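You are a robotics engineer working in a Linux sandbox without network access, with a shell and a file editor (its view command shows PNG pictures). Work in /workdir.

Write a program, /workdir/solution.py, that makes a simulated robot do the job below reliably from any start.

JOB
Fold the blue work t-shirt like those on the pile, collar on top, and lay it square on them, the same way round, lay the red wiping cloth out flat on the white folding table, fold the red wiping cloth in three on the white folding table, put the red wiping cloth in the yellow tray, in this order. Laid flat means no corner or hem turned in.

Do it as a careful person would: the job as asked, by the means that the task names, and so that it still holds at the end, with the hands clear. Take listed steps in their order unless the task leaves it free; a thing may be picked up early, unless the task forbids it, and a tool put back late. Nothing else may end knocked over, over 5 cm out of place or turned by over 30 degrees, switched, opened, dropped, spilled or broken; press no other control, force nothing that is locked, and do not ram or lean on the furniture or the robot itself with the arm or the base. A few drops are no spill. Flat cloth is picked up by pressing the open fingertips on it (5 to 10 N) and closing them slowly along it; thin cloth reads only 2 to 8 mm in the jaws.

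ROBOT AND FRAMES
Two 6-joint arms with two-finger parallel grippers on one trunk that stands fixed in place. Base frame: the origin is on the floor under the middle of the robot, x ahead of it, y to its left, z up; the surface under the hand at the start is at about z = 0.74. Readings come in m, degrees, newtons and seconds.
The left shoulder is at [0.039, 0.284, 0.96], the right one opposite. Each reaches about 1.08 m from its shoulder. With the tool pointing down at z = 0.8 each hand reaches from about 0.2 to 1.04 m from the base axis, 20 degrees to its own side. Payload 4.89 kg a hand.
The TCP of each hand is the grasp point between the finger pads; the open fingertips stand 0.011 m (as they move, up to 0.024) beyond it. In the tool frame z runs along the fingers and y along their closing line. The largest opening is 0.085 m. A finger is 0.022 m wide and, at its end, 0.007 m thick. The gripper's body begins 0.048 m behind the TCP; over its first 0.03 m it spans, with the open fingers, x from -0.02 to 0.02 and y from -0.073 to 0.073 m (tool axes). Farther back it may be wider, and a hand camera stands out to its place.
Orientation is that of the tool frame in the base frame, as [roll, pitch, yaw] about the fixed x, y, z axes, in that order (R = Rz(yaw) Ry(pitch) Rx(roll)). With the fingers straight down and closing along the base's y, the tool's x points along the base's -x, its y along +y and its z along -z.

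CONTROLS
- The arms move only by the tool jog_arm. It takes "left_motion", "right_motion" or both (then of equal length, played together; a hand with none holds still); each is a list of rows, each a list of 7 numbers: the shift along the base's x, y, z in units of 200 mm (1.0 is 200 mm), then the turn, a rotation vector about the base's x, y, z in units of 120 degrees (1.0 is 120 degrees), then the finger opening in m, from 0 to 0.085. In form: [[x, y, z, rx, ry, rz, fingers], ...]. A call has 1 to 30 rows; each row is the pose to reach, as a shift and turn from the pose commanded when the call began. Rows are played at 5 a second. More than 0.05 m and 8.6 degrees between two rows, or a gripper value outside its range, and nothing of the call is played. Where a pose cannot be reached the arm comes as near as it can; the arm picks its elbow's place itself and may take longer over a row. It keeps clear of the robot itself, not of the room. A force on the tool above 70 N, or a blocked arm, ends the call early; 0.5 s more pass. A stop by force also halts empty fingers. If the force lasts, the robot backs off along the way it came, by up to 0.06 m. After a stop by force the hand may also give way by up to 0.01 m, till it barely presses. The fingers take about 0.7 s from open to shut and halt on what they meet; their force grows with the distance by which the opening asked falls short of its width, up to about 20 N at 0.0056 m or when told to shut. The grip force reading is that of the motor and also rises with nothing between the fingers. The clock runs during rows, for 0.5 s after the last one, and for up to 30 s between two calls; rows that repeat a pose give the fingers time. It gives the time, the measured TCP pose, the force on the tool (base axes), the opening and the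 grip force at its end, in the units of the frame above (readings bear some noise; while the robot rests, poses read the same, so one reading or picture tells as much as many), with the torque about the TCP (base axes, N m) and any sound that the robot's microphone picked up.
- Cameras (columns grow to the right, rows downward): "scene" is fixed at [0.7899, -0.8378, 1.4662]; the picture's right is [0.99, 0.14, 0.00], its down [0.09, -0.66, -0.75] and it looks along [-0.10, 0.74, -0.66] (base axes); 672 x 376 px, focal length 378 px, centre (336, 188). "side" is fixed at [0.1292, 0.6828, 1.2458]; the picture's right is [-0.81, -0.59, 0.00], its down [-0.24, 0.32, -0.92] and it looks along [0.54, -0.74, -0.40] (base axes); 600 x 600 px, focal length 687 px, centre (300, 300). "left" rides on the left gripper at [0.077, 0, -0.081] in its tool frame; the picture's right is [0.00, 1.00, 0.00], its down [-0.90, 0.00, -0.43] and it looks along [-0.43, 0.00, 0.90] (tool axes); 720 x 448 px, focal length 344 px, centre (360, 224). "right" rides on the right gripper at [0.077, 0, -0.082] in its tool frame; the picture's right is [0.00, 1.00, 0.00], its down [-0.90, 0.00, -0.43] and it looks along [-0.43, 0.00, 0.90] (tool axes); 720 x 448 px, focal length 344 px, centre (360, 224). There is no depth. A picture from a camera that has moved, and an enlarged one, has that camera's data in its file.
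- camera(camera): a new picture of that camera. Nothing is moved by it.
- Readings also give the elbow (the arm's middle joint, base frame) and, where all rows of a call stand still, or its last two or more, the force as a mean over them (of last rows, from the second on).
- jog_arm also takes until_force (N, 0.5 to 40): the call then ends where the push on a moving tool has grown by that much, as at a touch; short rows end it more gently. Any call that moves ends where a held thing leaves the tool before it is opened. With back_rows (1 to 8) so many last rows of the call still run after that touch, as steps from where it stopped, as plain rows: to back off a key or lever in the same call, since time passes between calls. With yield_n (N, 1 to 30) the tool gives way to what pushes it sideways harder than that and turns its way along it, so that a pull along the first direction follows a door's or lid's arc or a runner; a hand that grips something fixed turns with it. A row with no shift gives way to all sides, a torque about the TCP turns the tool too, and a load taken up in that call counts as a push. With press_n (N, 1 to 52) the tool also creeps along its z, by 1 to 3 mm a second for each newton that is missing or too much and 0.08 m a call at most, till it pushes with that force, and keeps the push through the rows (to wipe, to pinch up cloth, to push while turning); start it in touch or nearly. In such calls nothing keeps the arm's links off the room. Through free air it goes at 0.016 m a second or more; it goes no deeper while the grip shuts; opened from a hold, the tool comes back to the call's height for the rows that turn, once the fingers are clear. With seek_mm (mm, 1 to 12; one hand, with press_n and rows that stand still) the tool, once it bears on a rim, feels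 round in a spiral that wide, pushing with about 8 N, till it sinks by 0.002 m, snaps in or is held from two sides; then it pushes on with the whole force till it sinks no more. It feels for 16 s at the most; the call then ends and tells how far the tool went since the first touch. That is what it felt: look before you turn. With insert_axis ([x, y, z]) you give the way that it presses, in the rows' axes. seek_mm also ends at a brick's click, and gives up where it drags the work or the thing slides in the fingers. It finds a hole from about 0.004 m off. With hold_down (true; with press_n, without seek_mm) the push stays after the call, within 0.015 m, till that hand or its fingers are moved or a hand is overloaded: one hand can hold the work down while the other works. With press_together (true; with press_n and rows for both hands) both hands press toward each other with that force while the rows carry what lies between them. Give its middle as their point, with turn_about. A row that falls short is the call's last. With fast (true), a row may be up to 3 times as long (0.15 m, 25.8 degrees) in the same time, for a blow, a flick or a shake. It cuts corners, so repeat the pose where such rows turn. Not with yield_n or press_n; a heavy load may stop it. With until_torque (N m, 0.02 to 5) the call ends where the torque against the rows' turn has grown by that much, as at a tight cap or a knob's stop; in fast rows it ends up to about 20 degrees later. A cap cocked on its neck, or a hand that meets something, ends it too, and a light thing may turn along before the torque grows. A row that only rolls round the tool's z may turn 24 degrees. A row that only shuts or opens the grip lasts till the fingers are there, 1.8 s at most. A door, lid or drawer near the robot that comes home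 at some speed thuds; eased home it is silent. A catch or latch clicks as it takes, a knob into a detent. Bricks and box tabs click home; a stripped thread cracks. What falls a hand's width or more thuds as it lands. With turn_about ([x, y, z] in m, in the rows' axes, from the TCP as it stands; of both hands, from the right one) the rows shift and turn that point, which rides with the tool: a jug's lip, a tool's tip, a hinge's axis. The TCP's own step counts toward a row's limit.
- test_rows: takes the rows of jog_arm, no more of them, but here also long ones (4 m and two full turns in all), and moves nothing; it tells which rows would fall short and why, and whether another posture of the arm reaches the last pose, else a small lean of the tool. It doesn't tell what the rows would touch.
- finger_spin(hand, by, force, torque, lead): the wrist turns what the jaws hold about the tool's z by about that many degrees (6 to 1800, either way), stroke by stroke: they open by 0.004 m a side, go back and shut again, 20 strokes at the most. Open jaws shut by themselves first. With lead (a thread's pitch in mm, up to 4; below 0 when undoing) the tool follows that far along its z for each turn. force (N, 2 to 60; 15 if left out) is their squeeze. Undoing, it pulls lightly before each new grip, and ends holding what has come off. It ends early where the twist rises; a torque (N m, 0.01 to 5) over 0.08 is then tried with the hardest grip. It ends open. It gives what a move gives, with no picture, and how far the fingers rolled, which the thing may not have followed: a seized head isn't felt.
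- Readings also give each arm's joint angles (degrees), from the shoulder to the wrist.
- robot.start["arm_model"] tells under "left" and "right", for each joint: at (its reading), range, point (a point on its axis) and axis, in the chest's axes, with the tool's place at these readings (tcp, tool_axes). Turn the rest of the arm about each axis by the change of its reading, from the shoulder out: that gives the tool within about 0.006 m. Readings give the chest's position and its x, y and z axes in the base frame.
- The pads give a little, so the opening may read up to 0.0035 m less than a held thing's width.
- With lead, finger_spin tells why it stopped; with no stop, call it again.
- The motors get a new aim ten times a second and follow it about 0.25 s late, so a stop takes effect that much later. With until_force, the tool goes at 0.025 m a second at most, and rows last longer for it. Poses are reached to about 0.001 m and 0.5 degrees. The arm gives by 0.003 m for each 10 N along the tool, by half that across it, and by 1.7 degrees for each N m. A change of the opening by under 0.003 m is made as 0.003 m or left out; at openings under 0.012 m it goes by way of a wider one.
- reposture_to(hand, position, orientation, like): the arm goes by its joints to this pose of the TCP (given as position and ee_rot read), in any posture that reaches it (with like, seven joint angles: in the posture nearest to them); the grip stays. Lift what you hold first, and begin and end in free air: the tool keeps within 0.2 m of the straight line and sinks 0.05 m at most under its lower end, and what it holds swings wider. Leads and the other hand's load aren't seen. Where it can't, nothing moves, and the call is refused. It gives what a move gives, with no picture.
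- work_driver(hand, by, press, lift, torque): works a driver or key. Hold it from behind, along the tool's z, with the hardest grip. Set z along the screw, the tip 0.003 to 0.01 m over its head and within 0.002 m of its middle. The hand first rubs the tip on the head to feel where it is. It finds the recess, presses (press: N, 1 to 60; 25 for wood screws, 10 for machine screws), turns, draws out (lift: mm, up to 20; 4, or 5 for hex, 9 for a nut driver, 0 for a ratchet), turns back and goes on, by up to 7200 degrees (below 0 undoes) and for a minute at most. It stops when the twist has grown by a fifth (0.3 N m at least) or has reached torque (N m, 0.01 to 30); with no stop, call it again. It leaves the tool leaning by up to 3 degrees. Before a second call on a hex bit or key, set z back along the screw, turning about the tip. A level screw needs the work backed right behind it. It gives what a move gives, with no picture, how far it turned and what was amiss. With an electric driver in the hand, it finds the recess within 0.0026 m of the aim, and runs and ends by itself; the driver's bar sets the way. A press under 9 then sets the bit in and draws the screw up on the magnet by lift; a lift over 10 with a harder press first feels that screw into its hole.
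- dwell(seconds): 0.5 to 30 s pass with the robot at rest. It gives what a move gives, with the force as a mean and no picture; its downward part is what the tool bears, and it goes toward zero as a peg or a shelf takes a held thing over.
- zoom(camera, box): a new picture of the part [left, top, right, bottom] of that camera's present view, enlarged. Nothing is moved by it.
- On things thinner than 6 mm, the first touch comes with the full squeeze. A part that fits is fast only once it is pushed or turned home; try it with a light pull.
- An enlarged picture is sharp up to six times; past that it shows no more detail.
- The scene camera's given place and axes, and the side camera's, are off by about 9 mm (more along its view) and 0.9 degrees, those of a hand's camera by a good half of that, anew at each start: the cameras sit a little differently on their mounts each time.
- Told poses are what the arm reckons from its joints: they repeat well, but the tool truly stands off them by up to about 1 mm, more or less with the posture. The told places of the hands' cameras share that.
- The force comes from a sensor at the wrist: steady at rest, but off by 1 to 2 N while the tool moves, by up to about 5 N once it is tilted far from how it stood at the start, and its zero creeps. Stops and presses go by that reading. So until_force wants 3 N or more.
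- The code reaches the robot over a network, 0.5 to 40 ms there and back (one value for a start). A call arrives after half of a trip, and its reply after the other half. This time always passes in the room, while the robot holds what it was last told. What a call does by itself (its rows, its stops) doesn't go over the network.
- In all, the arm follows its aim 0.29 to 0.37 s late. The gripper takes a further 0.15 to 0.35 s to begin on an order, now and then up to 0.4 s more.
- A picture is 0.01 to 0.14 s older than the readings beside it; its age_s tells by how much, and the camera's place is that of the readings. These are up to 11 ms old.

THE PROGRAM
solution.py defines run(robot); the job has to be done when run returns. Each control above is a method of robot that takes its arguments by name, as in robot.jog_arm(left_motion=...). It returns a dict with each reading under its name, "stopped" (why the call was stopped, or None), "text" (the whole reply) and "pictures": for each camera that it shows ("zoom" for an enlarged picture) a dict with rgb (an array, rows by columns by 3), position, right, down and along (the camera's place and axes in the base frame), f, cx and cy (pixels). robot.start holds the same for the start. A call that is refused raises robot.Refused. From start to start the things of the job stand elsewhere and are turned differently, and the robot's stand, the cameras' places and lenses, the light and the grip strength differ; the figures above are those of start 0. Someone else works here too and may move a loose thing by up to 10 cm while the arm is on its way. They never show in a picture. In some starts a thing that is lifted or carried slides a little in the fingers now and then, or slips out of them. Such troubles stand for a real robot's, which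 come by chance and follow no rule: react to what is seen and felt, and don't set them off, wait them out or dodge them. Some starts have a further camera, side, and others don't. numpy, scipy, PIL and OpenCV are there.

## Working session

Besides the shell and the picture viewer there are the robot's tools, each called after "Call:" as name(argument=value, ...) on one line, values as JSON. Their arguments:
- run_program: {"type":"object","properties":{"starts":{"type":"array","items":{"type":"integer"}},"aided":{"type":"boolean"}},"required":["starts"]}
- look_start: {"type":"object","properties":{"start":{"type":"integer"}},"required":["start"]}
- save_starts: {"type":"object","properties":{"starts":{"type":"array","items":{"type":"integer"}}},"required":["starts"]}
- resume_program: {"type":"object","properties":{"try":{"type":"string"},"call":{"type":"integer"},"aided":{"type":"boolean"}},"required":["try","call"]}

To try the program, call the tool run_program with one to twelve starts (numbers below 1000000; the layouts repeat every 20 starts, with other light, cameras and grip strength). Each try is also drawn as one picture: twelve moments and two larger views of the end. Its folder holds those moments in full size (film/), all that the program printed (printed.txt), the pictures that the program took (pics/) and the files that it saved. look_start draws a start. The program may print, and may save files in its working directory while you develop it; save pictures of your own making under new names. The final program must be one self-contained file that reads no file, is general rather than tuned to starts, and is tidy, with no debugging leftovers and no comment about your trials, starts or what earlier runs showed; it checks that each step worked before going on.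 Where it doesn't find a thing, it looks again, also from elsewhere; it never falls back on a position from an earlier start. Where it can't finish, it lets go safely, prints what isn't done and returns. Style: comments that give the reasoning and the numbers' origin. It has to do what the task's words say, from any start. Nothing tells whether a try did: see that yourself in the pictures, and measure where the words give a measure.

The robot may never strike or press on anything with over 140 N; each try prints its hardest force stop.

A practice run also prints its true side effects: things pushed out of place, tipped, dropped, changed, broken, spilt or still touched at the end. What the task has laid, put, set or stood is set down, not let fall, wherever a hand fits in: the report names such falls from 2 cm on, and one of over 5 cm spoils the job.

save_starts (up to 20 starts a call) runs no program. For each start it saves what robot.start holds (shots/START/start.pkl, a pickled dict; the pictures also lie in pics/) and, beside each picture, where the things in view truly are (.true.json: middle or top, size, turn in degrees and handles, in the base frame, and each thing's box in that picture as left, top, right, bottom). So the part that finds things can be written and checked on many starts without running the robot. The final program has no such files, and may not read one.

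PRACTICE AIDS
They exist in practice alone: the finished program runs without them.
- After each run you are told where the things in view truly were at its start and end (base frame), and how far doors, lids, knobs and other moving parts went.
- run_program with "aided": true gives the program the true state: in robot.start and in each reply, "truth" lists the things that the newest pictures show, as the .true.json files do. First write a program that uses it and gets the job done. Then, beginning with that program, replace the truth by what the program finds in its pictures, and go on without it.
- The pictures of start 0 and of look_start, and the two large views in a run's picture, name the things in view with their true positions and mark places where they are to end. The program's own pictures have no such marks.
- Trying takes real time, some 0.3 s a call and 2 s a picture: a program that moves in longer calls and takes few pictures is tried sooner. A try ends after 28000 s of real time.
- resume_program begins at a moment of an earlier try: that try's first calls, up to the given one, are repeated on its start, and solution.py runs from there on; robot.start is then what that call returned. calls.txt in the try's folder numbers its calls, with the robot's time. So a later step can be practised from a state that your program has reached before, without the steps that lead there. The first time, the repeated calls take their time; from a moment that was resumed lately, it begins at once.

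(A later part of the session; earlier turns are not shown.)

```bash
cd /workdir/dev; cat src/c_shirt.py
```

```text
# ---------------------------------------------------------------------------- the shirt

FRINGE = 0.003      # a colour's outline falls about a pixel and half a cell inside the true edge
PILE_RIM = 0.03     # height of the pile's outline; seen from above, 1 cm of error is 2 % in size
# Both hands can serve a pile that is this far ahead and no farther left: the right arm reaches over
# its far edge, and at its near edge the left hand stays clear of its own shoulder.
PILE_X, PILE_Y = 0.515, 0.38
RIGHT_REST = Pose(np.array([0.38, -0.28, TABLE + 0.25]), tool(), OPEN)


def survey(eyes, height):
    """Six views of the table, three from each camera, turned so that the mounts' errors show."""
    views = []
    for yaw, left, right in ((0, (0.48, 0.30), (0.48, -0.25)),
                             (80, (0.62, 0.45), (0.62, -0.08)),
                             (155, (0.74, 0.22), (0.72, -0.28))):
        views += eyes.look(left=eyes.viewpoint(left, height, -yaw, -15), right=eyes.viewpoint(right, height, yaw, -15))
    eyes.arms.move(left=eyes.viewpoint((0.6, 0.4), 0.56, -90), right=eyes.viewpoint((0.5, -0.25), 0.45, 60))
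    return views


def find_pile(eyes, views, shirt=None):
    """The pile's rectangle; `shirt` is a footprint to leave out."""
    whole, prints = garments(eyes, views, PILE_RIM)
    if shirt is not None:
        whole &= ~shirt
    for patch in patches(opened(whole, 0.015), 0.05):
        box = fit_box(patch)
        if box.length < 0.5 and any(patch[cell_of(middle)] for middle in prints):
            return Box(box.frame, box.length + 2 * FRINGE, box.width + 2 * FRINGE)
    return None


def look_at_pile(eyes, near, shirt=None):
    for aside in (0, 0.05):
        views = eyes.look(left=eyes.viewpoint(near + [0, aside], 0.6, -90, -13))
        pile = find_pile(eyes, views, shirt)
        if pile:
            note('pile', pile.frame.origin, pile.frame.yaw, pile.length, pile.width)  # DEV
            return pile
    raise Unfinished("the pile can't be seen")


class Outline:
    """A shirt that lies along the frame's u axis, measured from its footprint."""

    def __init__(self, mask, frame):
        self.mask, self.frame = mask, frame
        self.u, self.v = frame.local(MAP[mask])
        self.hem = np.percentile(self.u, 0.5) - FRINGE
        self.top = self.u.max()

    def edge(self, side, u):
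        """v of the left (side 1) or right (side -1) edge at u."""
        return side * (np.max(side * self.v[abs(self.u - u) < 0.01]) + FRINGE)

    def ends(self, v):
        """u of the hem and of the shoulder on the lengthwise line at v."""
        line = self.u[abs(self.v - v) < 0.006]
        return line.min() - FRINGE, line.max() + FRINGE


def look_at_shirt(eyes, shirt, pile):
    """The shirt as it lies now; the frame's middle line runs through its print."""
    u, v = pile.frame.local(MAP)
    beside_pile = (abs(u) > pile.length / 2 + 0.015) | (abs(v) > pile.width / 2 + 0.015)
    for aside in (0.03, -0.07, 0.13):
        middle = shirt.frame.place((shirt.hem + shirt.top) / 2, aside)
        views = eyes.look(left=eyes.viewpoint(middle, 0.56, -90, -13), right=RIGHT_REST)[:1]
        whole, prints = garments(eyes, views, 0.004)
        for mask, middle in product(patches(opened(whole & beside_pile, 0.006), 0.1), prints):
            if mask[cell_of(middle)]:
                now = Outline(mask, Frame(middle, shirt.frame.yaw))
                note('shirt', middle, 'hem', now.hem, 'top', now.top, 'edges', np.array([[now.edge(s, now.hem + k) for k in (0.03, 0.15, 0.3, 0.45, 0.55, 0.62)] for s in (-1, 1)]), say=True)  # DEV
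                return now
    raise Unfinished("the t-shirt can't be seen with its print on top")


def tuck_side(arms, shirt, side, near_v, far_v, draw=0.0):
    """Folds one side under, along the line from near_v at the hem to far_v at the shoulder.

    Both ends of the line are pinched, raised inward at 45 degrees till the flap hangs free, and
    brought back the same way: the flap is laid down first and the body on it, so the print stays on
    top and the shirt never has to be turned over. Then the shirt is drawn outward by `draw`.
    """
    frame = shirt.frame
    near = at(frame.place(shirt.ends(near_v)[0] + 0.03, near_v), 0.005)
    far = at(frame.place(shirt.ends(far_v)[1] - 0.04, far_v), 0.005)
    along, outward = np.r_[frame.u, 0], side * np.r_[frame.v, 0]

    # The hands lean apart along the line and roll apart across it, so that the arms pass each other.
    def far_turn(roll):
        return tool(frame.yaw, 30, roll)

    def near_turn(roll):
        return tool(frame.yaw, -30, roll)

    def station(far_in, far_up, far_roll, near_in, near_up, near_roll):
        a, b = far - far_in * outward + far_up * UP, near - near_in * outward + near_up * UP
        across = (a - b) - ((a - b) @ along) * along
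        spare = np.sqrt((np.linalg.norm(far - near) + 0.004) ** 2 - across @ across) - (a - b) @ along
        return Pose(a + spare / 2 * along, far_turn(far_roll)), Pose(b - spare / 2 * along, near_turn(near_roll))

    left, right = touching(far, far_turn(0), 0.05), touching(near, near_turn(0), 0.05)
    arms.move(left=[left._replace(tip=far + [-0.15, 0.05, 0.3]), Pose(), left._replace(tip=left.tip + 0.03 * UP)],
              right=[right._replace(tip=near + [0, -0.08, 0.06]), right._replace(tip=right.tip + 0.02 * UP), Pose()])
    arms.pinch(left=left, right=right)
    far[2], near[2] = arms.tip("left")[2], arms.tip("right")[2]
    # The flap is 0.23 m wide at the sleeve and 0.11 m at the hem.
    way = [station(0.02, 0.04, -10, 0.015, 0.03, 20),
           station(0.08, 0.10, -25, 0.06, 0.07, 45),
           station(0.21, 0.23, -30, 0.14, 0.15, 45),
           station(0.08, 0.10, -30, 0.07, 0.075, 45 if side < 0 else 25)]
    last_rolls = (-10, 25) if side < 0 else (-25, 0)
    way.append(station(0.02, 0.02, last_rolls[0], 0.02, 0.02, last_rolls[1]))
    # Leaning forward, the far hand reaches 1.02 m from its shoulder's axis.
    while draw > 0 and np.linalg.norm((far + (draw - 0.02) * outward)[:2] - SHOULDERS["left"]) > 1.02:
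        draw -= 0.005
    if draw > 0.005:
        way.append(station(0.02 - draw, 0.02, last_rolls[0], 0.02 - draw, 0.02, last_rolls[1]))
    arms.move(step=0.04, left=[pair[0] for pair in way], right=[pair[1] for pair in way])
    far, near = arms.tip("left"), arms.tip("right")
    loose = [Pose(gap=0.035)] * 2
    arms.move(left=loose + [Pose(far + 0.02 * outward - 0.04 * along + 0.08 * UP), Pose(far + [-0.1, 0.03, 0.2])],
              right=loose + [Pose(near + 0.01 * outward + 0.035 * UP), Pose(near + [0, -0.15, 0.1])])


def fold_side(arms, eyes, shirt, pile, side, near_v, far_v, draw):
    """Tucks one side under, again if its sleeve still sticks out. Returns the shirt as it lies then."""
    for _ in range(3):
        try:
            tuck_side(arms, shirt, side, near_v, far_v, draw)
        except Interrupted as trouble:
            note('trouble', trouble, say=True)  # DEV
            arms.let_go()
        shirt = look_at_shirt(eyes, shirt, pile)
        if (side * shirt.v).max() < side * near_v + 0.04:   # unfolded, the sleeve stands out by 0.22 m
            return shirt
    raise Unfinished("a side of the t-shirt doesn't stay folded under")


def draw_pile(arms, eyes, pile, goal, shirt):
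    """Slides the pile to `goal` with the open fingertips pressed on it. Returns it and its height."""
    height = None
    for _ in range(4):
        shift = goal - pile.frame.origin
        if height and abs(shift[0]) < 0.02 and -0.015 < shift[1] < 0.03:
            break
        over = touching(at(pile.frame.origin + 0.1 * shift, (height or 0.05) + 0.012), tool(-90), OPEN)
        arms.move(left=[over._replace(tip=over.tip + 0.06 * UP), over])
        arms.move(feel=dict(until_force=5), left=Pose(over.tip - 0.05 * UP))
        # Pressed with 12 N the pile holds to the fingertips better than to the table.
        arms.move(feel=dict(press_n=12), left=[Pose()] * 3)
        height = arms.tip("left")[2] - touching(at(goal, 0), tool(-90), OPEN).tip[2] + 0.002
        note('height', height)  # DEV
        arms.move(step=0.02, feel=dict(press_n=12), left=[Pose(arms.tip("left") + np.r_[shift, 0]), Pose()])
        arms.move(left=Pose(arms.tip("left") + 0.04 * UP))
        pile = look_at_pile(eyes, goal, grown(shirt.mask, 0.004))
    return pile, height


def lay_on_pile(arms, strip, pile, height):
    """Lifts the strip by its middle, so that it hangs doubled, and lays it on the pile toward the robot."""
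    frame = strip.frame
    fold = strip.top - pile.length - 0.002
    middle = (strip.edge(1, fold) + strip.edge(-1, fold)) / 2
    spread = (strip.edge(1, fold) - strip.edge(-1, fold)) / 2 - 0.071
    grips = {"left": touching(at(frame.place(fold, middle + spread), 0.009), tool(frame.yaw - 90, 15), 0.06),
             "right": touching(at(frame.place(fold, middle - spread), 0.009), tool(frame.yaw + 90, 30), 0.06)}
    arms.move(**{hand: [pose._replace(tip=pose.tip + 0.12 * UP), pose._replace(tip=pose.tip + 0.03 * UP)]
                 for hand, pose in grips.items()})
    arms.pinch(**grips)
    sides = {hand: frame.local(arms.tip(hand)[:2])[1] - middle for hand in HANDS}

    def station(base, u, v, up, roll):
        # The right hand points forward as it rises: only so does its arm reach that far.
        return (Pose(at(base.place(u, v + sides["left"] + 0.002), up), tool(base.yaw - 90, 15)),
                Pose(at(base.place(u, v + sides["right"] - 0.002), up), tool(base.yaw + 90, 30 + roll / 6, -roll)))

    far = pile.length / 2 + 0.012
    ahead = min(0.2, 0.76 - frame.place(fold, 0)[0])
    way = [station(frame, fold + 0.01, middle, 0.04, 0),
           station(frame, fold + ahead, middle, 0.37, 45),
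           station(frame, fold + ahead, middle, height + pile.length + 0.02, 55),
           station(pile.frame, far, 0, height + pile.length + 0.02, 68)]
    arms.move(step=0.04, left=[pair[0] for pair in way], right=[pair[1] for pair in way])
    arms.robot.camera(camera='side') if 'side' in arms.robot.start['pictures'] else 0  # DEV
    way = [station(pile.frame, far, 0, height + pile.length - 0.005, 68),
           station(pile.frame, far - 0.04, 0, height + pile.length - 0.055, 60),
           station(pile.frame, far - 0.2, 0, height + pile.length - 0.2, 27),
           station(pile.frame, -pile.length / 2 + 0.022, 0, height + 0.022, 0)]
    arms.move(step=0.04, left=[pair[0] for pair in way], right=[pair[1] for pair in way])
    back = np.r_[-0.015 * pile.frame.u, 0.08]
    arms.move(**{hand: [Pose(gap=0.035)] * 2 + [Pose(arms.tip(hand) + 0.005 * UP), Pose(arms.tip(hand) + back)]
                 for hand in HANDS})
    arms.move(right=RIGHT_REST, left=Pose(arms.tip("left") + [0.1, 0, 0.1]))


def sticks_out(stack, pile):
    """How far the outline of the `stack` stands out over that of the `pile` it was before."""
    u, v = pile.frame.local(stack.frame.origin)
    return max(abs(u) + (stack.length - pile.length) / 2, abs(v) + (stack.width - pile.width) / 2)


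def push_pile(arms, pile, yaw, distance):
    """Pushes the pile along the heading `yaw` with the open fingertips against its foot."""
    ahead = heading(yaw)
    reach = abs(ahead @ pile.frame.u) * pile.length / 2 + abs(ahead @ pile.frame.v) * pile.width / 2
    # Leaning 15 degrees, the fingers touch only the bottom shirt, and the camera stands over the pile.
    turn = tool(yaw % 360 - 180, -15)
    start = touching(at(pile.frame.origin - (reach + 0.045) * ahead, 0.005), turn, OPEN)
    end = start.tip + np.r_[(distance + 0.045 - 0.011) * ahead, 0]   # 0.011: half a finger's width
    arms.move(left=[start._replace(tip=start.tip + 0.12 * UP), start])
    arms.move(step=0.02, left=Pose(end))
    arms.move(left=[Pose(end - np.r_[0.025 * ahead, 0]), Pose(end + np.r_[-0.04 * ahead, 0.12])])


def return_pile(arms, eyes, pile, stack, home):
    """Pushes the pile back to the frame `home`; `stack` is its outline with the new shirt on it."""
    for _ in range(3):
        start = pile.frame.origin
        for yaw in (home.yaw + 180, home.yaw + 90):
            distance = (home.origin - pile.frame.origin) @ heading(yaw)
            if distance > 0.015:
                push_pile(arms, pile, yaw, distance)
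                pile = pile._replace(frame=Frame(pile.frame.origin + distance * heading(yaw), home.yaw))
        before, stack = stack, look_at_pile(eyes, pile.frame.origin)
        pile = pile._replace(frame=Frame(start + stack.frame.origin - before.frame.origin, home.yaw))
        note('home', home.origin, home.yaw, 'now', pile.frame.origin, pile.frame.yaw, say=True)  # DEV
        if np.linalg.norm(pile.frame.origin - home.origin) < 0.025:
            return
    print("The pile isn't quite back in its place.")


def find_shirt_and_pile(eyes):
    """Surveys the table and finds the cameras' errors on the spread shirt. Returns it, the pile and the views."""
    for height in (0.56, 0.52):
        views = survey(eyes, height)
        found = find_flat_shirt(eyes, views)
        if found:
            others = opened(garments(eyes, views, 0.002)[0] & ~grown(found[0], 0.01), 0.02)
            eyes.calibrate(views, grown(found[0], 0.03) & ~grown(others, 0.04))
            found = find_flat_shirt(eyes, views)
        pile = found and find_pile(eyes, views, found[0])
        if pile:
            return Outline(*found), look_at_pile(eyes, pile.frame.origin, grown(found[0], 0.004)), views
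    raise Unfinished("the spread t-shirt and its pile can't be seen")


def fold_shirt(arms, eyes, shirt, pile):
    """Folds the shirt to the pile's size and lays it on the pile. Tells whether it lies square there."""
    note('shirt', shirt.frame.origin, shirt.frame.yaw, shirt.hem, shirt.top, 'pile', pile.frame.origin, pile.frame.yaw, pile.length, pile.width, say=True)  # DEV
    half = pile.width / 2 - 0.001
    # The first fold also draws the shirt to the right, so that the pile finds room within both hands' reach.
    draw = np.clip(shirt.frame.origin[1] + 2 * half + 0.05 - PILE_Y, 0.03, 0.12)
    # The few mm on the pinch lines make up for how far each end of a fold rolls as it is set down.
    shirt = fold_side(arms, eyes, shirt, pile, -1, -half + 0.002, -half + 0.007, draw)
    shirt = fold_side(arms, eyes, shirt, pile, 1, half + 0.002, half - 0.005, 0.02)
    pile = look_at_pile(eyes, pile.frame.origin, grown(shirt.mask, 0.004))
    home = pile.frame
    for tries_left in (2, 1, 0):
        beside = MAP[shirt.mask & (abs(MAP_X - PILE_X) < pile.length / 2), 1].max() + half + 0.02
        pile, height = draw_pile(arms, eyes, pile, np.array([max(PILE_X, home.origin[0]), beside]), shirt)
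        try:
            lay_on_pile(arms, shirt, pile, height)
            break
        except Interrupted as trouble:
            note('trouble', trouble, say=True)  # DEV
            arms.let_go()
            length, shirt = shirt.top - shirt.hem, look_at_shirt(eyes, shirt, pile)
            if not tries_left or shirt.top - shirt.hem < length - 0.03:
                raise Unfinished("the t-shirt doesn't stay in the fingers") from None
    note('before', pile.frame.origin, pile.frame.yaw, pile.length, pile.width, say=True)  # DEV
    stack = look_at_pile(eyes, pile.frame.origin)
    note('after', stack.frame.origin, stack.frame.yaw, stack.length, stack.width, say=True)  # DEV
    eyes.look(right=Pose(at(pile.frame.origin + [-0.02, -0.33], 0.11), tool(90, 45), OPEN)) if P.get('side') else 0  # DEV
    arms.move(right=RIGHT_REST) if P.get('side') else 0  # DEV
    if P.get('stop'): return  # DEV
    square = sticks_out(stack, pile) < 0.025
    note('square', sticks_out(stack, pile), say=True)  # DEV
    return_pile(arms, eyes, pile, stack, home)
    return square
```

```bash
cd /workdir/dev; cat src/d_cloth.py
```

```text
# ---------------------------------------------------------------------------- the wiping cloth

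# A pointed place on an outline, `run` along it: `inward` halves its angle, `doubt` is 0 for a clean right angle.
Corner = namedtuple("Corner", "point run inward doubt")
Cloth = namedtuple("Cloth", "mask box girth corners")
NIP = 0.06          # the opening from which a corner is pinched
INSET = 0.04        # a grip this far along the hem leaves the corner's tip free, so it isn't creased
LIGHTLY = dict(press_n=4, insert_axis=[0, 0, -1])   # enough for the fingertips to take spread cloth along
FULL_AREA = 0.0765  # the outline of the cloth, 0.295 by 0.26 m, when it is spread out
TRAY_RIM, TRAY_FLOOR = 0.03, 0.004   # heights of a shallow plastic tray


def outline_of(eyes, view, colour, height):
    """The outline of the picture's largest patch of this colour, as points 1 mm apart on the table."""
    contours, _ = cv2.findContours(view.colour[colour].astype(np.uint8), cv2.RETR_EXTERNAL, cv2.CHAIN_APPROX_NONE)
    if not contours:
        return None
    pixels = ndimage.gaussian_filter1d(max(contours, key=cv2.contourArea)[:, 0].astype(float), 1, axis=0, mode="wrap")
    points = view.points(np.r_[pixels, pixels[:1]], height, eyes.error[view.hand])[:, :2]
    run = np.r_[0, np.cumsum(np.linalg.norm(np.diff(points, axis=0), axis=1))]
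    return np.column_stack([np.interp(np.arange(0, run[-1], 0.001), run, column) for column in points.T])


def corners_of(outline):
    """The outline's pointed places, those most like a corner of the cloth first.

    A corner has two straight sides at a right angle; where a fold sticks out, it is rounded.
    The sides are tried close to the point and, for a corner whose very tip is turned in, farther off.
    """
    corners = []
    for near, far in ((4, 26), (22, 60)):   # mm along the outline
        reach = (near + far) // 2
        sharp = (bearing((np.roll(outline, reach, axis=0) - outline).T)
                 - bearing((np.roll(outline, -reach, axis=0) - outline).T)) % 360
        for k in np.flatnonzero((sharp == ndimage.minimum_filter1d(sharp, 31, mode="wrap")) & (sharp < 135)):
            middles, directions, bend = [], [], 0
            for way in (1, -1):
                side = outline[(k + way * np.arange(near, far)) % len(outline)]
                middles.append(side.mean(axis=0))
                _, spread, axes = np.linalg.svd(side - middles[-1])
                directions.append(axes[0] * np.sign(axes[0] @ (side[-1] - side[0])))
                bend += spread[1] / np.sqrt(len(side))
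            angle = (bearing(directions[1]) - bearing(directions[0])) % 360
            apex = middles[0] + directions[0] * np.linalg.lstsq(np.transpose(directions), middles[1] - middles[0])[0][0]
            missing = np.linalg.norm(apex - outline[k])
            # Straight sides stray by about 0.3 mm in the picture, those of a fold by 1 mm and more.
            doubt = bend / 0.0005 + abs(angle - 90) / 12 + max(missing - 0.003, 0) / 0.008
            corners.append(Corner(apex if missing < 0.022 else outline[k], k / 1000,
                                  heading(bearing(directions[0]) + angle / 2), doubt))
    corners.sort(key=lambda corner: corner.doubt)
    return [corner for k, corner in enumerate(corners)
            if all(np.linalg.norm(corner.point - better.point) > 0.025 for better in corners[:k])]


def hem_toward(corner, point):
    """Which hem of the corner runs toward the point, 1 left or -1 right of `inward`, and by how many degrees it misses."""
    off = wrapped(bearing(point - corner.point) - bearing(corner.inward))
    return np.sign(off), abs(abs(off) - 45)


def best_hem(cloth, near):
    """The two corners, the left one first, that a hem most likely joins; None if there are none.

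    A fold along a hem looks like a hem, so long ones are preferred, and those `near` where a true one was laid.
    """
    pairs = []
    for left, right in combinations(sorted(cloth.corners, key=lambda corner: -corner.point[1]), 2):
        (way, miss), (back, miss_back) = hem_toward(left, right.point), hem_toward(right, left.point)
        length, run = np.linalg.norm(left.point - right.point), abs(left.run - right.run)
        detour = min(run, cloth.girth - run) / length - 1
        doubt = left.doubt + right.doubt + (miss + miss_back) / 15 + detour / 0.15
        # The arms pass each other only if the hem lies more across than along the robot's view.
        usable = (left.point[1] - right.point[1] > 0.7 * length
                  and reaches("left", left.point) and reaches("right", right.point))
        if way != back and length > 0.18 and doubt < 10 and usable:
            away = np.linalg.norm((left.point + right.point) / 2 - near)
            pairs.append((doubt + away / 0.06 - length / 0.04, (left, right), doubt))
    note('pairs', *['%.1f/%.1f' % (p[2], p[0]) for p in pairs])  # DEV
    return min(pairs, key=lambda pair: pair[0])[1] if pairs else None


def look_at_cloth(eyes, near):
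    mask, view = eyes.find("red", near, 0.003, "the wiping cloth")
    box = fit_box(mask, 0, 45)
    outline = outline_of(eyes, view, "red", 0.003)
    tray = grown(opened(eyes.chart([view], "yellow", 0.02)[0], 0.01), 0.035)
    corners = [corner for corner in corners_of(outline) if not tray[cell_of(corner.point)]]
    note('cloth', box.frame.origin, 'area %.4f' % area(mask), 'box', box.frame.yaw, box.length, box.width, 'fill', area(mask) / box.length / box.width, 'shade 0', 'corners', *['%.1f' % c.doubt for c in corners[:5]], say=True)  # DEV
    return Cloth(mask, box, len(outline) / 1000, corners)


def fill(cloth):
    """The share of its rectangle that the cloth covers."""
    return area(cloth.mask) / (cloth.box.length * cloth.box.width)


def squatness(box):
    return min(box.length, box.width) / max(box.length, box.width)


def reaches(hand, point):
    """Whether the hand, pointing down, gets to this place on the table with some room to move."""
    return 0.3 < np.linalg.norm(point - SHOULDERS[hand]) < 0.885


def rest(hand, spot):
    """A pose beside the work at `spot`, out of the other hand's way and view."""
    return Pose(at([0.5, spot[1] + 0.34 * SIDES[hand]], 0.25), tool(-45 * SIDES[hand]), OPEN)


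def abreast(frame, u, half, up, gap=None, tilt=0.0, lean=0.0):
    """Both hands on the cross line at u, `half` to either side of the axis, closing along u.

    With `gap` the open fingertips are at the height `up`. With `tilt` the hands lean toward +u,
    the fingertips trailing; with `lean` they lean apart.
    """
    swing = Rotation.from_rotvec(tilt * np.r_[frame.v, 0], degrees=True)
    poses = {hand: Pose(at(frame.place(u, side * half), up), swing * tool(frame.yaw - 90, side * lean))
             for hand, side in SIDES.items()}
    return poses if gap is None else {hand: touching(pose.tip, pose.turn, gap) for hand, pose in poses.items()}


def corner_grip(hand, corner, hem, lean=15, inset=INSET):
    """The pose that pinches a corner across one of its hems: 1 is the hem to the left of `inward`.

    The outer finger stands just off the hem, so that only the hem's edge is gathered.
    """
    along = Frame(corner.point, bearing(corner.inward) + 45 * hem)
    turn = tool(along.yaw, lean)
    if abs(wrist_yaw(hand, turn)) > 140:
        turn = tool(along.yaw + 180, -lean)
    return touching(at(along.place(inset, -hem * (NIP / 2 - 0.003)), 0.007), turn, NIP)


def drop_corners(arms, *hands):
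    arms.move(**{hand: [Pose(gap=NIP)] * 4 + [Pose(arms.tip(hand) + 0.02 * UP), Pose(arms.tip(hand) + 0.1 * UP)]
                 for hand in hands})


def fetch(arms, cloth, spot):
    """Lifts the cloth with one hand from wherever it lies, the tray included, and lays it trailing at `spot`."""
    point = MAP.reshape(-1, 2)[np.argmax(ndimage.distance_transform_edt(cloth.mask))]
    hand, other = ("right", "left") if point[1] < spot[1] + 0.1 else HANDS
    arms.move(**{other: rest(other, spot + [0, 0.1 * SIDES[other]])})
    grip = touching(at(point, 0.03), tool(), NIP)
    arms.pinch_from_above(**{hand: grip})
    arms.move(**{hand: [Pose(grip.tip + 0.08 * UP), Pose(at((point + spot) / 2 - [0.05, 0], 0.27)),
                        Pose(at(spot - [0, 0.1], 0.25)), Pose(at(spot + [0, 0.03], 0.02))]})
    drop_corners(arms, hand)


def draw_out(arms, eyes, corner, spot, hang):
    """Draws the cloth out by one corner, so that a second one trails beside it, and takes that too.

    With `hang` the cloth is first lifted till it hangs free, which opens what a pull leaves folded.
    Returns what lay_out needs to know of the hold.
    """
    arms.move(right=rest("right", np.minimum(spot, corner.point)))
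    grip = corner_grip("left", corner, 1, 0, 0.03)
    arms.pinch_from_above(left=grip)
    goal = spot + [0, 0.14]
    if hang:
        way = [Pose(at(0.8 * corner.point + 0.2 * goal, 0.15)), Pose(at(goal - [0, 0.33], 0.3), tool(-45, 15)),
               Pose(at(goal - [0, 0.08], 0.04), tool(-45))]
    else:
        way = [Pose(grip.tip + np.r_[-0.03 * corner.inward, 0.04]), Pose(at(goal - [0, 0.02], 0.04), tool(-45))]
    # In the end the hand leans to the left, out of the other one's view.
    arms.move(left=way + [Pose(at(goal, 0.04), tool(0, 0, -25) * tool().inv() * tool(-45))])
    missed = []
    for _ in range(2):
        others = [other for other in look_at_cloth(eyes, goal - [0, 0.2]).corners
                  if np.linalg.norm(other.point - goal) > 0.12 and reaches("right", other.point)]
        if not others:
            break
        # The cloth trails as a fan. The two next corners lie on its sides, the opposite one inside it.
        fan = [bearing(goal - other.point) for other in others]
        second = others[np.argmin([other.doubt + min(ray - min(fan), max(fan) - ray) / 3
                                   + sum(9 * (np.linalg.norm(other.point - point) < 0.03) for point in missed)
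                                   for other, ray in zip(others, fan)])]
        body = hem_toward(second, goal)[0]
        try:
            arms.pinch_from_above(right=corner_grip("right", second, body, 15, 0.03))
            return body, tool(-90 if body < 0 else 0)
        except Interrupted:
            missed.append(second.point)
            drop_corners(arms, "right")
    raise Interrupted("no second corner could be taken")


def take_hem(arms, left, right):
    """Pinches the two corners of a hem. Returns what lay_out needs to know of the hold."""
    body = hem_toward(right, left.point)[0]
    inset = np.clip((np.linalg.norm(left.point - right.point) - 0.16) / 2, 0.02, INSET)   # 0.16: room for both hands
    arms.pinch_from_above(left=corner_grip("left", left, -body, inset=inset),
                          right=corner_grip("right", right, body, inset=inset))
    return body, tool(-90, 15)


def lay_out(arms, spot, body, left_turn, slack, wipe=True):
    """Lifts the cloth by the two corners held and lays it out round `spot`.

    `body` is 1 if the cloth is to trail beyond the hands, -1 if before them. A hem that may be
    `slack` is first drawn taut.
    """
    apart = max(np.linalg.norm((arms.tip("left") - arms.tip("right"))[:2]) + 0.003, 0.14)
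    turns = {"left": left_turn, "right": tool(90, 15)}

    def station(ahead, up, apart, gap=None):
        # High up and far out, the hands reach only if they point forward.
        forward = Rotation.from_euler("y", -80 * up * (body > 0), degrees=True)
        return {hand: Pose(at(spot + [body * ahead, side * apart / 2], up), forward * turns[hand], gap)
                for hand, side in SIDES.items()}

    # The cloth is about 0.3 m square: at 0.31 m it hangs clear of the table.
    arms.follow({hand: Pose(arms.tip(hand) + 0.1 * UP) for hand in HANDS}, station(0.17, 0.31, apart))
    if slack and abs(arms.reading["left_wrist_force"][1] - arms.reading["right_wrist_force"][1]) < 5:
        arms.follow(station(0.17, 0.31, 0.4), step=0.004, feel=dict(until_force=3))
        apart = arms.tip("left")[1] - arms.tip("right")[1] - 0.006   # 0.006: what the arms ran on after the stop
    note('apart', apart, 'body', body, say=True)  # DEV
    arms.follow(*[station(ahead, up, apart)
                  for ahead, up in ((0.17, 0.3), (0.15, 0.23), (-0.13, 0.04), (-0.16, 0.035), (-0.155, 0.01))], step=0.04)
    # Barely open and just over the table, the fingers wipe the pinched ridge out over the hem.
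    if wipe:
        arms.follow(*[station(ahead, up, apart, gap) for ahead, up, gap in (
            (-0.155, 0.006, 0.014), (-0.157, 0.004, 0.014), (-0.157, 0.004, 0.014), (-0.18, 0.004, 0.02),
            (-0.215, 0.003, 0.04))], step=0.01)
    drop_corners(arms, *HANDS)


def smooth_out(arms, eyes, cloth, yaw, spot):
    """Slides the cloth along a heading by fingertips on its leading edge: what is turned under behind rolls out."""
    note('smooth', say=True)  # DEV
    frame = Frame(MAP[cloth.mask].mean(axis=0), yaw)
    u, v = frame.local(MAP[cloth.mask])
    start = frame.place(min(u[abs(v - finger) < 0.005].max(initial=0) for finger in (0.04, -0.04)) - 0.02, 0)
    shift = 0.12 * frame.u   # a fold rolls out in twice its width
    hand, other = sorted(HANDS, key=lambda hand: np.linalg.norm(start + shift - SHOULDERS[hand]))
    turn = min((tool(frame.yaw + back) for back in (0, 180)), key=lambda turn: abs(wrist_yaw(hand, turn)))
    grip = touching(at(start, 0.006), turn, OPEN)
    arms.move(**{other: rest(other, spot), hand: [Pose()] * (hand == "left") + from_above(grip)})
    arms.move(step=0.025, **{hand: grip})
    arms.move(feel=LIGHTLY, **{hand: [Pose()] * 2})
    arms.move(step=0.02, feel=LIGHTLY, **{hand: Pose(arms.tip(hand) + np.r_[shift, 0])})
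    arms.move(**{hand: [Pose(arms.tip(hand) + up * UP) for up in (0.02, 0.1)] + [rest(hand, spot)] * (hand == "left")})
    return look_at_cloth(eyes, frame.origin + shift)


def brush_corners(arms, eyes, cloth, end, spot):
    """Strokes the shut fingertips outward over the far (end 1) or near (-1) corners: tips turned up open."""
    box, strokes = cloth.box, {}
    for hand, side in SIDES.items():
        corner = box.frame.place(end * box.length / 2, side * box.width / 2)
        out = Frame(corner, box.frame.yaw + bearing((end, side)))
        turn = tool((out.yaw + 90) % 180 - 90)
        # At 3 mm the tips graze one layer and catch a second one.
        strokes[hand] = [Pose(at(out.place(along, 0), up), turn, 0.0)
                         for along, up in ((-0.07, 0.09), (-0.07, 0.03), (-0.07, 0.003), (0.04, 0.003), (0.04, 0.1))]
    note('brush', end, say=True)  # DEV
    for part, step in ((slice(2), ROW_STEP), (slice(2, 4), 0.015), (slice(4, 5), ROW_STEP)):
        arms.move(step, **{hand: stroke[part] for hand, stroke in strokes.items()})
    arms.move(left=rest("left", spot))
    return look_at_cloth(eyes, box.frame.origin)


def slide_round(arms, eyes, cloth, turn, goal):
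    """Turns the spread cloth by `turn` degrees and brings it to `goal`, with both hands' fingertips laid on it."""
    middle = MAP[cloth.mask].mean(axis=0)
    note('round', turn, say=True)  # DEV

    def station(share, up):
        return abreast(Frame(middle + share * (goal - middle), (share - 0.5) * turn), 0, 0.1, up, OPEN, lean=8)

    grips = station(0, 0.006)
    arms.move(**{hand: from_above(grip) for hand, grip in grips.items()})
    arms.move(step=0.025, **grips)
    arms.move(feel=LIGHTLY, **{hand: [Pose()] * 2 for hand in HANDS})
    up = 0.006 + np.mean([arms.tip(hand)[2] - grips[hand].tip[2] for hand in HANDS])
    arms.follow(*[station(share, up) for share in np.linspace(0, 1, 16)[1:]], step=0.025, feel=LIGHTLY)
    arms.follow(*[{hand: Pose(arms.tip(hand) + up * UP) for hand in HANDS} for up in (0.02, 0.1)])
    arms.move(left=rest("left", goal))
    return look_at_cloth(eyes, goal)


def openness(cloth):
    return area(cloth.mask) / FULL_AREA


def bad_corners(cloth, doubt=2.4):
    """The corners of the cloth's rectangle, as signs of u and v, at which no clean corner shows."""
    box = cloth.box
    clean = [corner.point for corner in cloth.corners if corner.doubt < doubt]
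    return [(u, v) for u in (1, -1) for v in (1, -1) if not any(
        np.linalg.norm(point - box.frame.place(u * box.length / 2, v * box.width / 2)) < 0.015 for point in clean)]


def is_flat(cloth, strict=True):
    """Whether the cloth shows its full area, with a clean corner in all four corners of its rectangle.

    A hem turned in takes 6 % of the area and more; the camera measures it to about 2 %.
    """
    least, doubt = (0.975, 2.4) if strict else (0.96, 3.0)
    return openness(cloth) > least and fill(cloth) > 0.955 and not bad_corners(cloth, doubt)


def touch_up(arms, eyes, cloth, spot, yaws, brush):
    """Smooths a laid cloth along its own axes till it is flat; with `brush`, tips left over are brushed."""
    for yaw in yaws:
        if openness(cloth) < 0.65:   # still doubled: only another lay helps
            return cloth
        cloth = smooth_out(arms, eyes, cloth, cloth.box.frame.yaw + yaw, spot)
        if is_flat(cloth):
            return cloth
    for end in (1, -1):
        if brush and openness(cloth) > 0.95 and any(u == end for u, _ in bad_corners(cloth)):
            cloth = brush_corners(arms, eyes, cloth, end, spot)
    return cloth


def flatten_cloth(arms, eyes, cloth, spot):
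    """Lays the cloth out again and again till it is flat. Returns it as it lies in the end."""
    trailing, shares, remedies = 0, [], cycle(("flip", "turn"))
    for number in range(16):
        if number >= P.get("rounds", 99): break  # DEV
        folded, remedy = openness(cloth) < 0.7, None
        # Two lays, one from either end, have brought nothing: folds are caught in the grips, or creased.
        if (len(shares) > 2 and shares[-1] < shares[-3] + 0.02
                or folded and len(shares) > 1 and abs(shares[-1] - shares[-2]) < 0.01):
            remedy, shares = "hang" if folded else next(remedies), []
            note('remedy', remedy)  # DEV
        try:
            if remedy == "turn":   # so that the side hems are taken next
                cloth = slide_round(arms, eyes, cloth, np.copysign(90, cloth.box.frame.yaw) - cloth.box.frame.yaw, spot)
            # The hem that trailed in the last lay is the next to be taken, so that every corner gets its turn.
            pair = None if remedy == "hang" else best_hem(cloth, cloth.box.frame.origin + [0.14 * trailing, 0])
            corners = [corner for corner in cloth.corners[:3] if reaches("left", corner.point)]
            if pair or corners:
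                trailing, turn = take_hem(arms, *pair) if pair else draw_out(arms, eyes, corners[0], spot, number > 0)
                # Trailing the other way, the cloth comes to lie on its other face, with the creases on top.
                flipped = bool(remedy == "flip" and pair)
                trailing *= -1 if flipped else 1
                lay_out(arms, spot, trailing, turn, slack=openness(cloth) < 0.9, wipe=not flipped)
                arms.move(left=rest("left", spot))
                cloth = look_at_cloth(eyes, spot - [0.03 * trailing, 0])
                yaws = [90 - 90 * trailing] * (not flipped) + [90, -90]
                cloth = touch_up(arms, eyes, cloth, spot, yaws, brush=number > 1)
                if is_flat(cloth, strict=number < 8):
                    break
                shares.append(openness(cloth))
                continue
            fetch(arms, cloth, spot)
        except Interrupted as trouble:
            note('trouble', trouble, say=True)  # DEV
            arms.let_go()
            shares.append(openness(cloth))
        arms.move(left=rest("left", spot))
        cloth = look_at_cloth(eyes, spot)
    return cloth


def square_up(arms, eyes, cloth, spot):
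    """Slides the flat cloth to `spot` with its long sides pointing ahead, so that it is folded across them."""
    for _ in range(3):
        box = cloth.box
        turn = -box.frame.yaw + np.copysign(90, box.frame.yaw) * (box.length < box.width)
        if abs(turn) < 5 and np.linalg.norm(box.frame.origin - spot) < 0.035:
            break
        cloth = slide_round(arms, eyes, cloth, turn, spot)
    return cloth
```

```bash
cd /workdir/dev; cat src/e_tray.py src/f_run.py src/z_dev.py; cat e3.py e15.py; cat cl.py; cat seq.py
```

```text
def fold_in_three(arms, box):
    """Folds the flat cloth like a Z: its far third is carried over the middle one onto the near one."""
    frame, half = box.frame, box.width / 2 - 0.042
    third = (box.length + 2 * FRINGE) / 3
    arms.pinch_from_above(**abreast(frame, box.length / 2 - (box.length + box.width) / 6 - 0.001, half, 0.005, 0.05))
    # The pinched line swings round the lower crease. It is 0.024 m short of a third away from it,
    # since that much of the middle layer is inside the fingers; leaning, they lay this ridge down too.
    crease, radius = -third / 2 + 0.008, third - 0.024
    arc = ((0.7, 0.5 * radius, 0), (0, 0.85 * radius, -12), (-0.7, 0.6 * radius, -23), (-1, 0.018, -35))
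    arms.follow(*[abreast(frame, crease + ahead * radius, half + 0.001, up, tilt=tilt) for ahead, up, tilt in arc],
                step=0.02)
    out = {hand: arms.tip(hand) - 0.04 * arms.turn(hand).apply(UP) for hand in HANDS}
    arms.move(**{hand: [Pose(gap=0.035)] * 3 + [Pose(out[hand]), Pose(out[hand] + 0.08 * UP)] for hand in HANDS})


def is_third(strip, flat, least_fill):
    """Whether the strip is rectangular, as long as the flat cloth was wide and about a third as deep."""
    depth, width = sorted(strip.box[1:])
    return fill(strip) > least_fill and abs(width - flat.width) < 0.025 and 0.29 < depth / flat.length < 0.45


def look_at_tray(eyes, near):
    """The tray's rim as a rectangle whose length points ahead or to the left."""
    box = fit_box(eyes.find("yellow", near, TRAY_RIM, "the tray")[0], 45, 90)
    if box.length < box.width:
        box = Box(Frame(box.frame.origin, box.frame.yaw + 90), box.width, box.length)
    box = box._replace(frame=Frame(box.frame.origin, (box.frame.yaw + 45) % 180 - 45))
    note('tray', box.frame.origin, box.frame.yaw, box.length, box.width, say=True)  # DEV
    return box


def slide_tray(arms, eyes, tray, goal):
    """Takes the tray by the middle of a long wall and slides it to `goal`. Returns it as it is seen then."""
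    for _ in range(4):
        shift = goal - tray.frame.origin
        if np.linalg.norm(shift) < 0.02:
            return tray
        # The narrow opening keeps the inner finger off a cloth in the tray.
        grip = touching(at(tray.frame.place(0, tray.width / 2 - 0.002), TRAY_RIM / 2), tool(tray.frame.yaw), 0.026)
        arms.move(right=from_above(grip))
        arms.move(feel=dict(until_force=5), right=grip)
        if arms.tip("right")[2] < grip.tip[2] + 0.004:
            arms.move(right=[Pose(gap=0), Pose()])
        if arms.holds("right"):
            with suppress(Interrupted):
                arms.move(step=0.025, right=[Pose(arms.tip("right") + np.r_[shift, 0]), Pose()])
        arms.move(right=[Pose(gap=0.026), Pose(), Pose(arms.tip("right") + 0.1 * UP)])
        tray = look_at_tray(eyes, tray.frame.origin + arms.tip("right")[:2] - grip.tip[:2])
    raise Unfinished("the tray can't be slid")


def dock_for(tray, strip):
    """Where both hands reach into the tray: to the strip's right if the tray points ahead, else beyond the strip."""
    clear = 0.03 + sum(abs(box.frame.u) * box.length / 2 + abs(box.frame.v) * box.width / 2 for box in (tray, strip))
    if tray.frame.yaw < 45:
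        return np.array([min(tray.frame.origin[0], 0.68), strip.frame.origin[1] - clear[1]])
    return np.array([strip.frame.origin[0] + clear[0], -0.1])


def pinch_strip(arms, frame, edge, half, gap):
    """Pinches all three layers of the strip at u = edge, with the outer fingers on the table beyond it.

    Those fingers push the lower crease up with the top layer. So that they don't ride over it, the
    hands shut in five stages and tilt ever more: the inner fingers stand 2.5 mm higher, on the layers.
    """
    closing = {hand: [Pose()] for hand in HANDS}
    for left_open in np.linspace(gap, 0, 6)[1:]:
        for hand, pose in abreast(frame, edge, half, 0, tilt=np.degrees(0.0025 / (left_open + 2 * FINGER))).items():
            closing[hand] += [Pose(turn=pose.turn), Pose(gap=left_open)]
    arms.pinch_from_above(closing, **abreast(frame, edge, half, 0.008, gap, tilt=2))
    note('gaps', arms.gap('left'), arms.gap('right'), say=True)  # DEV


def lay_in_tray(arms, strip, tray):
    """Lifts the strip by its far edge, lets it hang and draws it out along the tray's floor."""
    frame, half, gap = strip.frame, strip.width / 2 - INSET, 0.065
    depth = strip.length + 2 * FRINGE
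    edge = depth / 2 + 0.006 - gap / 2   # the outer fingers come down 6 mm off the strip
    pinch_strip(arms, frame, edge, half, gap)
    turned = tray.frame.yaw < 45
    goal = Frame(tray.frame.origin, tray.frame.yaw + (90 if turned else -90))
    goal = Frame(goal.place(-0.016, 0), goal.yaw)   # the ridge in the fingers unfolds by that much

    def station(place, u, up, gap=None):
        # One behind the other, the hands lean apart to let the arms pass.
        return abreast(place, u, half + 0.001, up, gap, lean=8 * turned)

    way = [Frame(frame.origin + share * (goal.origin - frame.origin), frame.yaw + share * (goal.yaw - frame.yaw))
           for share in (0.25, 0.5, 0.75, 1)]
    start, hanging = -depth / 2 + 0.015, depth + 0.006 - gap + TRAY_FLOOR
    arms.follow(station(frame, edge - 0.02, 0.04), station(frame, -0.03, depth + 0.04),
                *[station(place, start, depth + TRAY_RIM + 0.02) for place in way], step=0.03)
    note('gaps', arms.gap('left'), arms.gap('right'), say=True)  # DEV
    arms.follow(station(goal, start, hanging + 0.02), station(goal, start + 0.025, hanging - 0.005),
                station(goal, edge - 0.01, 0.03 + TRAY_FLOOR), station(goal, edge, 0.012 + TRAY_FLOOR), step=0.02)
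    # The fingers ease outward as they open, just above the floor, so that the ridge spreads again.
    arms.follow(*[station(goal, edge + 0.015 * share, 0.012 + TRAY_FLOOR, gap * share)
                  for share in np.linspace(0.25, 1, 6)])
    arms.follow(*[{hand: Pose(arms.tip(hand) + up * UP) for hand in HANDS} for up in (0.02, 0.1)])


def is_inside(cloth, tray):
    u, v = tray.frame.local(MAP[cloth.mask])
    return abs(u).max() < tray.length / 2 and abs(v).max() < tray.width / 2


def put_in_tray(arms, eyes, strip, tray, spot):
    """Only both hands keep the fold, and the left one can't reach the tray: so it is slid near, then back."""
    tray = look_at_tray(eyes, tray.frame.origin)
    home = tray.frame.origin
    tray = slide_tray(arms, eyes, tray, dock_for(tray, strip))
    try:
        lay_in_tray(arms, look_at_cloth(eyes, strip.frame.origin).box, tray)
    except Interrupted as trouble:
        note('trouble', trouble, say=True)  # DEV
        arms.let_go()
    arms.move(left=rest("left", spot))
    return slide_tray(arms, eyes, look_at_tray(eyes, tray.frame.origin), home)


def tidy_cloth(arms, eyes, cloth_near, tray_near, spot, done):
    """Lays the cloth flat, folds it and puts it in the tray; starts over where the fold doesn't come out or last."""
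    tray = look_at_tray(eyes, tray_near)
    cloth = look_at_cloth(eyes, cloth_near)
    for tries_left in (2, 1, 0):
        if tries_left < 2 - P.get('redo', 9): return  # DEV
        done -= {FOLD_CLOTH, INTO_TRAY}
        cloth = flatten_cloth(arms, eyes, cloth, spot)
        if is_flat(cloth, strict=False):
            done.add(LAY_FLAT)
        elif openness(cloth) < 0.9:
            raise Unfinished("the wiping cloth doesn't come open")
        try:
            # From 0.06 m left of the middle on, the left hand also reaches a tray that stands beside the cloth.
            cloth = square_up(arms, eyes, cloth, np.array([spot[0], max(spot[1], 0.06)]))
            if tries_left and openness(cloth) < 0.94:
                continue
            fold_in_three(arms, cloth.box)
        except Interrupted as trouble:
            note('trouble', trouble, say=True)  # DEV
            arms.let_go()
        arms.move(left=rest("left", spot))
        flat = cloth.box
        cloth = look_at_cloth(eyes, flat.frame.place(-flat.length / 3, 0))
        if not is_third(cloth, flat, 0.88):
            continue
        done.add(FOLD_CLOTH)
        tray = put_in_tray(arms, eyes, cloth.box, tray, spot)
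        cloth = look_at_cloth(eyes, tray.frame.origin)
        if is_inside(cloth, tray):
            done.add(INTO_TRAY)
            if is_third(cloth, flat, 0.82):
                return
        done.discard(FOLD_CLOTH)


# ---------------------------------------------------------------------------- the job

def first_guess(eyes, views, colour, otherwise):
    found = patches(opened(eyes.chart(views, colour, 0.02)[0], 0.01), 0.008)
    return MAP[found[0]].mean(axis=0) if found else otherwise


def run(robot):
    arms = Arms(robot)
    eyes = Eyes(arms)
    done = set()
    try:
        shirt, pile, views = find_shirt_and_pile(eyes)
        note('errors', repr({h: list(map(float, e.round(5))) for h, e in eyes.error.items()}))  # DEV
        if fold_shirt(arms, eyes, shirt, pile):
            done.add(FOLD_SHIRT)
        # Where the shirt's body lay, the table is free now; both hands work best straight ahead.
        x, y = shirt.frame.origin
        spot = np.array([max(0.55, x - 0.232), np.clip(0, y - 0.15, y + 0.05)])
        tidy_cloth(arms, eyes, first_guess(eyes, views, "red", spot), first_guess(eyes, views, "yellow", spot), spot, done)
    except (Unfinished, Interrupted, robot.Refused) as trouble:
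        print("Stopped:", trouble)
        import traceback; print(' | '.join('%s:%d' % (x.name, x.lineno) for x in traceback.extract_tb(trouble.__traceback__)[1:]))  # DEV
        note('errors', repr({h: list(map(float, e.round(5))) for h, e in eyes.error.items()}))  # DEV
        with suppress(Interrupted, robot.Refused):
            arms.let_go()
    for step in STEPS:
        if step not in done:
            print("Not done:", step)


import time as _time
_T = [_time.time()]
def note(*a, say=False):
    s = ' '.join(np.array2string(np.asarray(x), precision=3, suppress_small=True) if isinstance(x, (np.ndarray, float)) else str(x) for x in a)
    with open('log.txt', 'a') as f:
        print(s, file=f)
    if say and not P.get("quiet"):
        print(s)
def trace(arms, part, feel):
    r = arms.reading; t = _time.time()
    extra = r['text'].split('chest axes')[1].split('\n', 1)[1:]
    note('%5.1f real %3.0f rows %2d' % (r['clock'], t - _T[0], len(next(iter(part.values()))) - 1),
         *['%s %s err %.3f F %s gap %.4f' % (h[0], arms.tip(h).round(3), np.linalg.norm(arms.tip(h) - p[-1].tip), r[h + '_wrist_force'], r[h + '_finger_gap']) for h, p in part.items()],
         feel or '', r['stopped'] or '', extra or '')
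    _T[0] = t
P = dict(quiet=True, inset=0.03)
_last = {}
def tell(reply):
    for t in reply.get('truth') or []:
        if t['name'] in ('blue work t-shirt', 'red wiping cloth') or 'folded' in t['name'] or t['name'] == 'yellow tray':
            k = t['name'] + (str(t['centre'][2] > 0.76) if 'folded' in t['name'] else '')
            s = ' '.join('%s %s' % (n, t[n]) for n in ('centre', 'yaw', 'own_corners', 'corners', 'neck', 'top_z', 'lies_open') if n in t)
            if _last.get(k) != s:
                _last[k] = s; note('   TRUTH', t['name'][:9], s)
def variant():
    import os
    for k in range(100):
        try: os.mkdir('/workdir/dev/var/%d' % k); return k
        except FileExistsError: pass
def load_errors(eyes, run=None):
    import glob, os
    start = os.getcwd().split('_')[-1]
    for d in sorted(glob.glob("/workdir/runs/*_%s" % start), reverse=True):
        try:
            e = eval([l for l in open(d + '/log.txt') if l.startswith('errors')][-1][7:])
            if any(e['left']): eyes.error = {h: np.array(x) for h, x in e.items()}; return
        except Exception: pass
    print('no calibration')
def shove(arms):
    t = [t for t in arms.robot.start['truth'] if t['name'] == 'blue work t-shirt'][0]['centre']
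    tx, ty = t[0] - 0.013, t[1] + 0.002
    g = touching(at((tx, ty), 0.006), tool(-45), 0.06)
    arms.move(left=from_above(g), right=RIGHT_REST); arms.pinch(left=g)
    x = min(tx + 0.2, 0.82)
    arms.move(left=[Pose(at((tx, ty + 0.1), 0.42), tool(0, 30)), Pose(at((x, ty + 0.4), 0.42), tool(0, 40)), Pose(at((x, ty + 0.4), 0.1), tool(0, 10)), Pose(gap=OPEN), Pose(), Pose(), Pose(at((0.55, ty + 0.3), 0.25), tool())])
    return tx, ty
def guarded(f):
    def run(robot):
        arms = Arms(robot); eyes = Eyes(arms)
        try: f(arms, eyes)
        except Exception as e:
            import traceback; print(' | '.join('%s:%d' % (x.name, x.lineno) for x in traceback.extract_tb(e.__traceback__)[1:]), repr(e))
        note('errors', repr({h: list(map(float, e.round(5))) for h, e in eyes.error.items()}))
    return run

@guarded
def run(arms, eyes):
    load_errors(eyes)
    tx,ty=shove(arms)
    spot = np.array([max(0.55,tx-0.067), np.clip(0,ty-0.15,ty+0.05)])
    done = set()
    tidy_cloth(arms, eyes, np.array([tx-0.12, ty-0.37]), np.array([tx+0.16, ty-0.53]), spot, done)
    print(len(done))

P.update(rounds=9, redo=0)
import sys,re,itertools
import numpy as np
def dent(c):
    "per-corner displacement (mm) inward from a 0.297 x 0.264 rectangle fitted on the best three"
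    c=np.array(c)[:,:2]; m=c.mean(0); c=c[np.argsort(np.arctan2(*(c-m).T[::-1]))]
    best=None
    for a,b in ((0.2975,0.2625),(0.2625,0.2975)):
        r=np.array([[-a,-b],[a,-b],[a,b],[-a,b]])/2
        for idx in itertools.combinations(range(4),3):
            idx=list(idx); p=c[idx]-c[idx].mean(0); q=r[idx]-r[idx].mean(0)
            t=np.arctan2((q[:,0]*p[:,1]-q[:,1]*p[:,0]).sum(),(q*p).sum()); R=np.array([[np.cos(t),-np.sin(t)],[np.sin(t),np.cos(t)]])
            d=np.linalg.norm((r-r[idx].mean(0))@R.T+c[idx].mean(0)-c,axis=1)
            if best is None or d.sum()<best.sum(): best=d
    return round(1000*best.max())
for d in sys.argv[1:]:
    out=[]; op=''; dn=''
    for l in open(d+'/log.txt'):
        if 'TRUTH red' in l:
            op=re.findall(r'lies_open ([\d.]+)',l); op=op[0] if op else ''
            dn=dent(eval(re.findall(r'own_corners (\[\[.*?\]\])',l)[0]))
        m=re.match(r'cloth .*area 0\.0(\d+) box \S+ (\S+) (\S+) fill (\S+) shade (\S+) corners ?(.*)',l)
        if m:
            c=m[6].split(); out.append('%s'%m[1]+(('c%s'%c[3] if len(c)>3 else 'c-') if int(m[1])>725 else '')+('f%d'%round(100*float(m[4])) if 200<int(m[1])<300 and max(float(m[2]),float(m[3]))>0.25 else '')+('(%s)'%dn if op and int(m[1])>725 else ''))
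        elif l.startswith('apart'): out.append('L'+('+' if l.split()[3][0]!='-' else '-')+l.split()[1][2:4])
        elif l.startswith('smooth'): out.append('S')
        elif l.startswith('remedy'): out.append('<'+l.split()[1]+'>')
        elif l.startswith('brush'): out.append('B'+l.split()[1])
        elif l.startswith('round'): out.append('R%d'%float(l.split()[1]))
        elif l.startswith('variant'): out.append('v'+l.split()[1])
        elif l.startswith('trouble'): out.append('!'+('slip' if 'left the tool' in l else 'empty' if 'empty' in l else re.sub(r'stopped in row \d+','',l[8:]).strip()[:32])+'!')
        elif l.startswith('gaps'): out.append('g'+'/'.join(str(round(1000*float(x))) for x in l.split()[1:]))
    print(d.split('/')[-1][4:],*out)
"""seq.py COLS RES HALF run [first [last]]: the cloth's looks of a run in order"""
import sys,glob; sys.path.insert(0,'/workdir/dev')
from t_corn import *
import io,contextlib
ims=[]
for a in sys.argv[4:]:
    d,*r=a.split(':'); got=[]
    for f in sorted(glob.glob('/workdir/runs/'+d+'/pics/*right.png')):
        p=load(f)
        if abs(p['position'][2]-1.28)<0.004 and not f.endswith('000_right.png'): got.append(f)
    got=got[int(r[0]):int(r[1])] if r else got
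    for f in got:
        try:
            with contextlib.redirect_stdout(io.StringIO()): ims.append(show(f,float(sys.argv[2]),float(sys.argv[3])))
        except Exception as e: pass
sheet(ims,int(sys.argv[1]))
```

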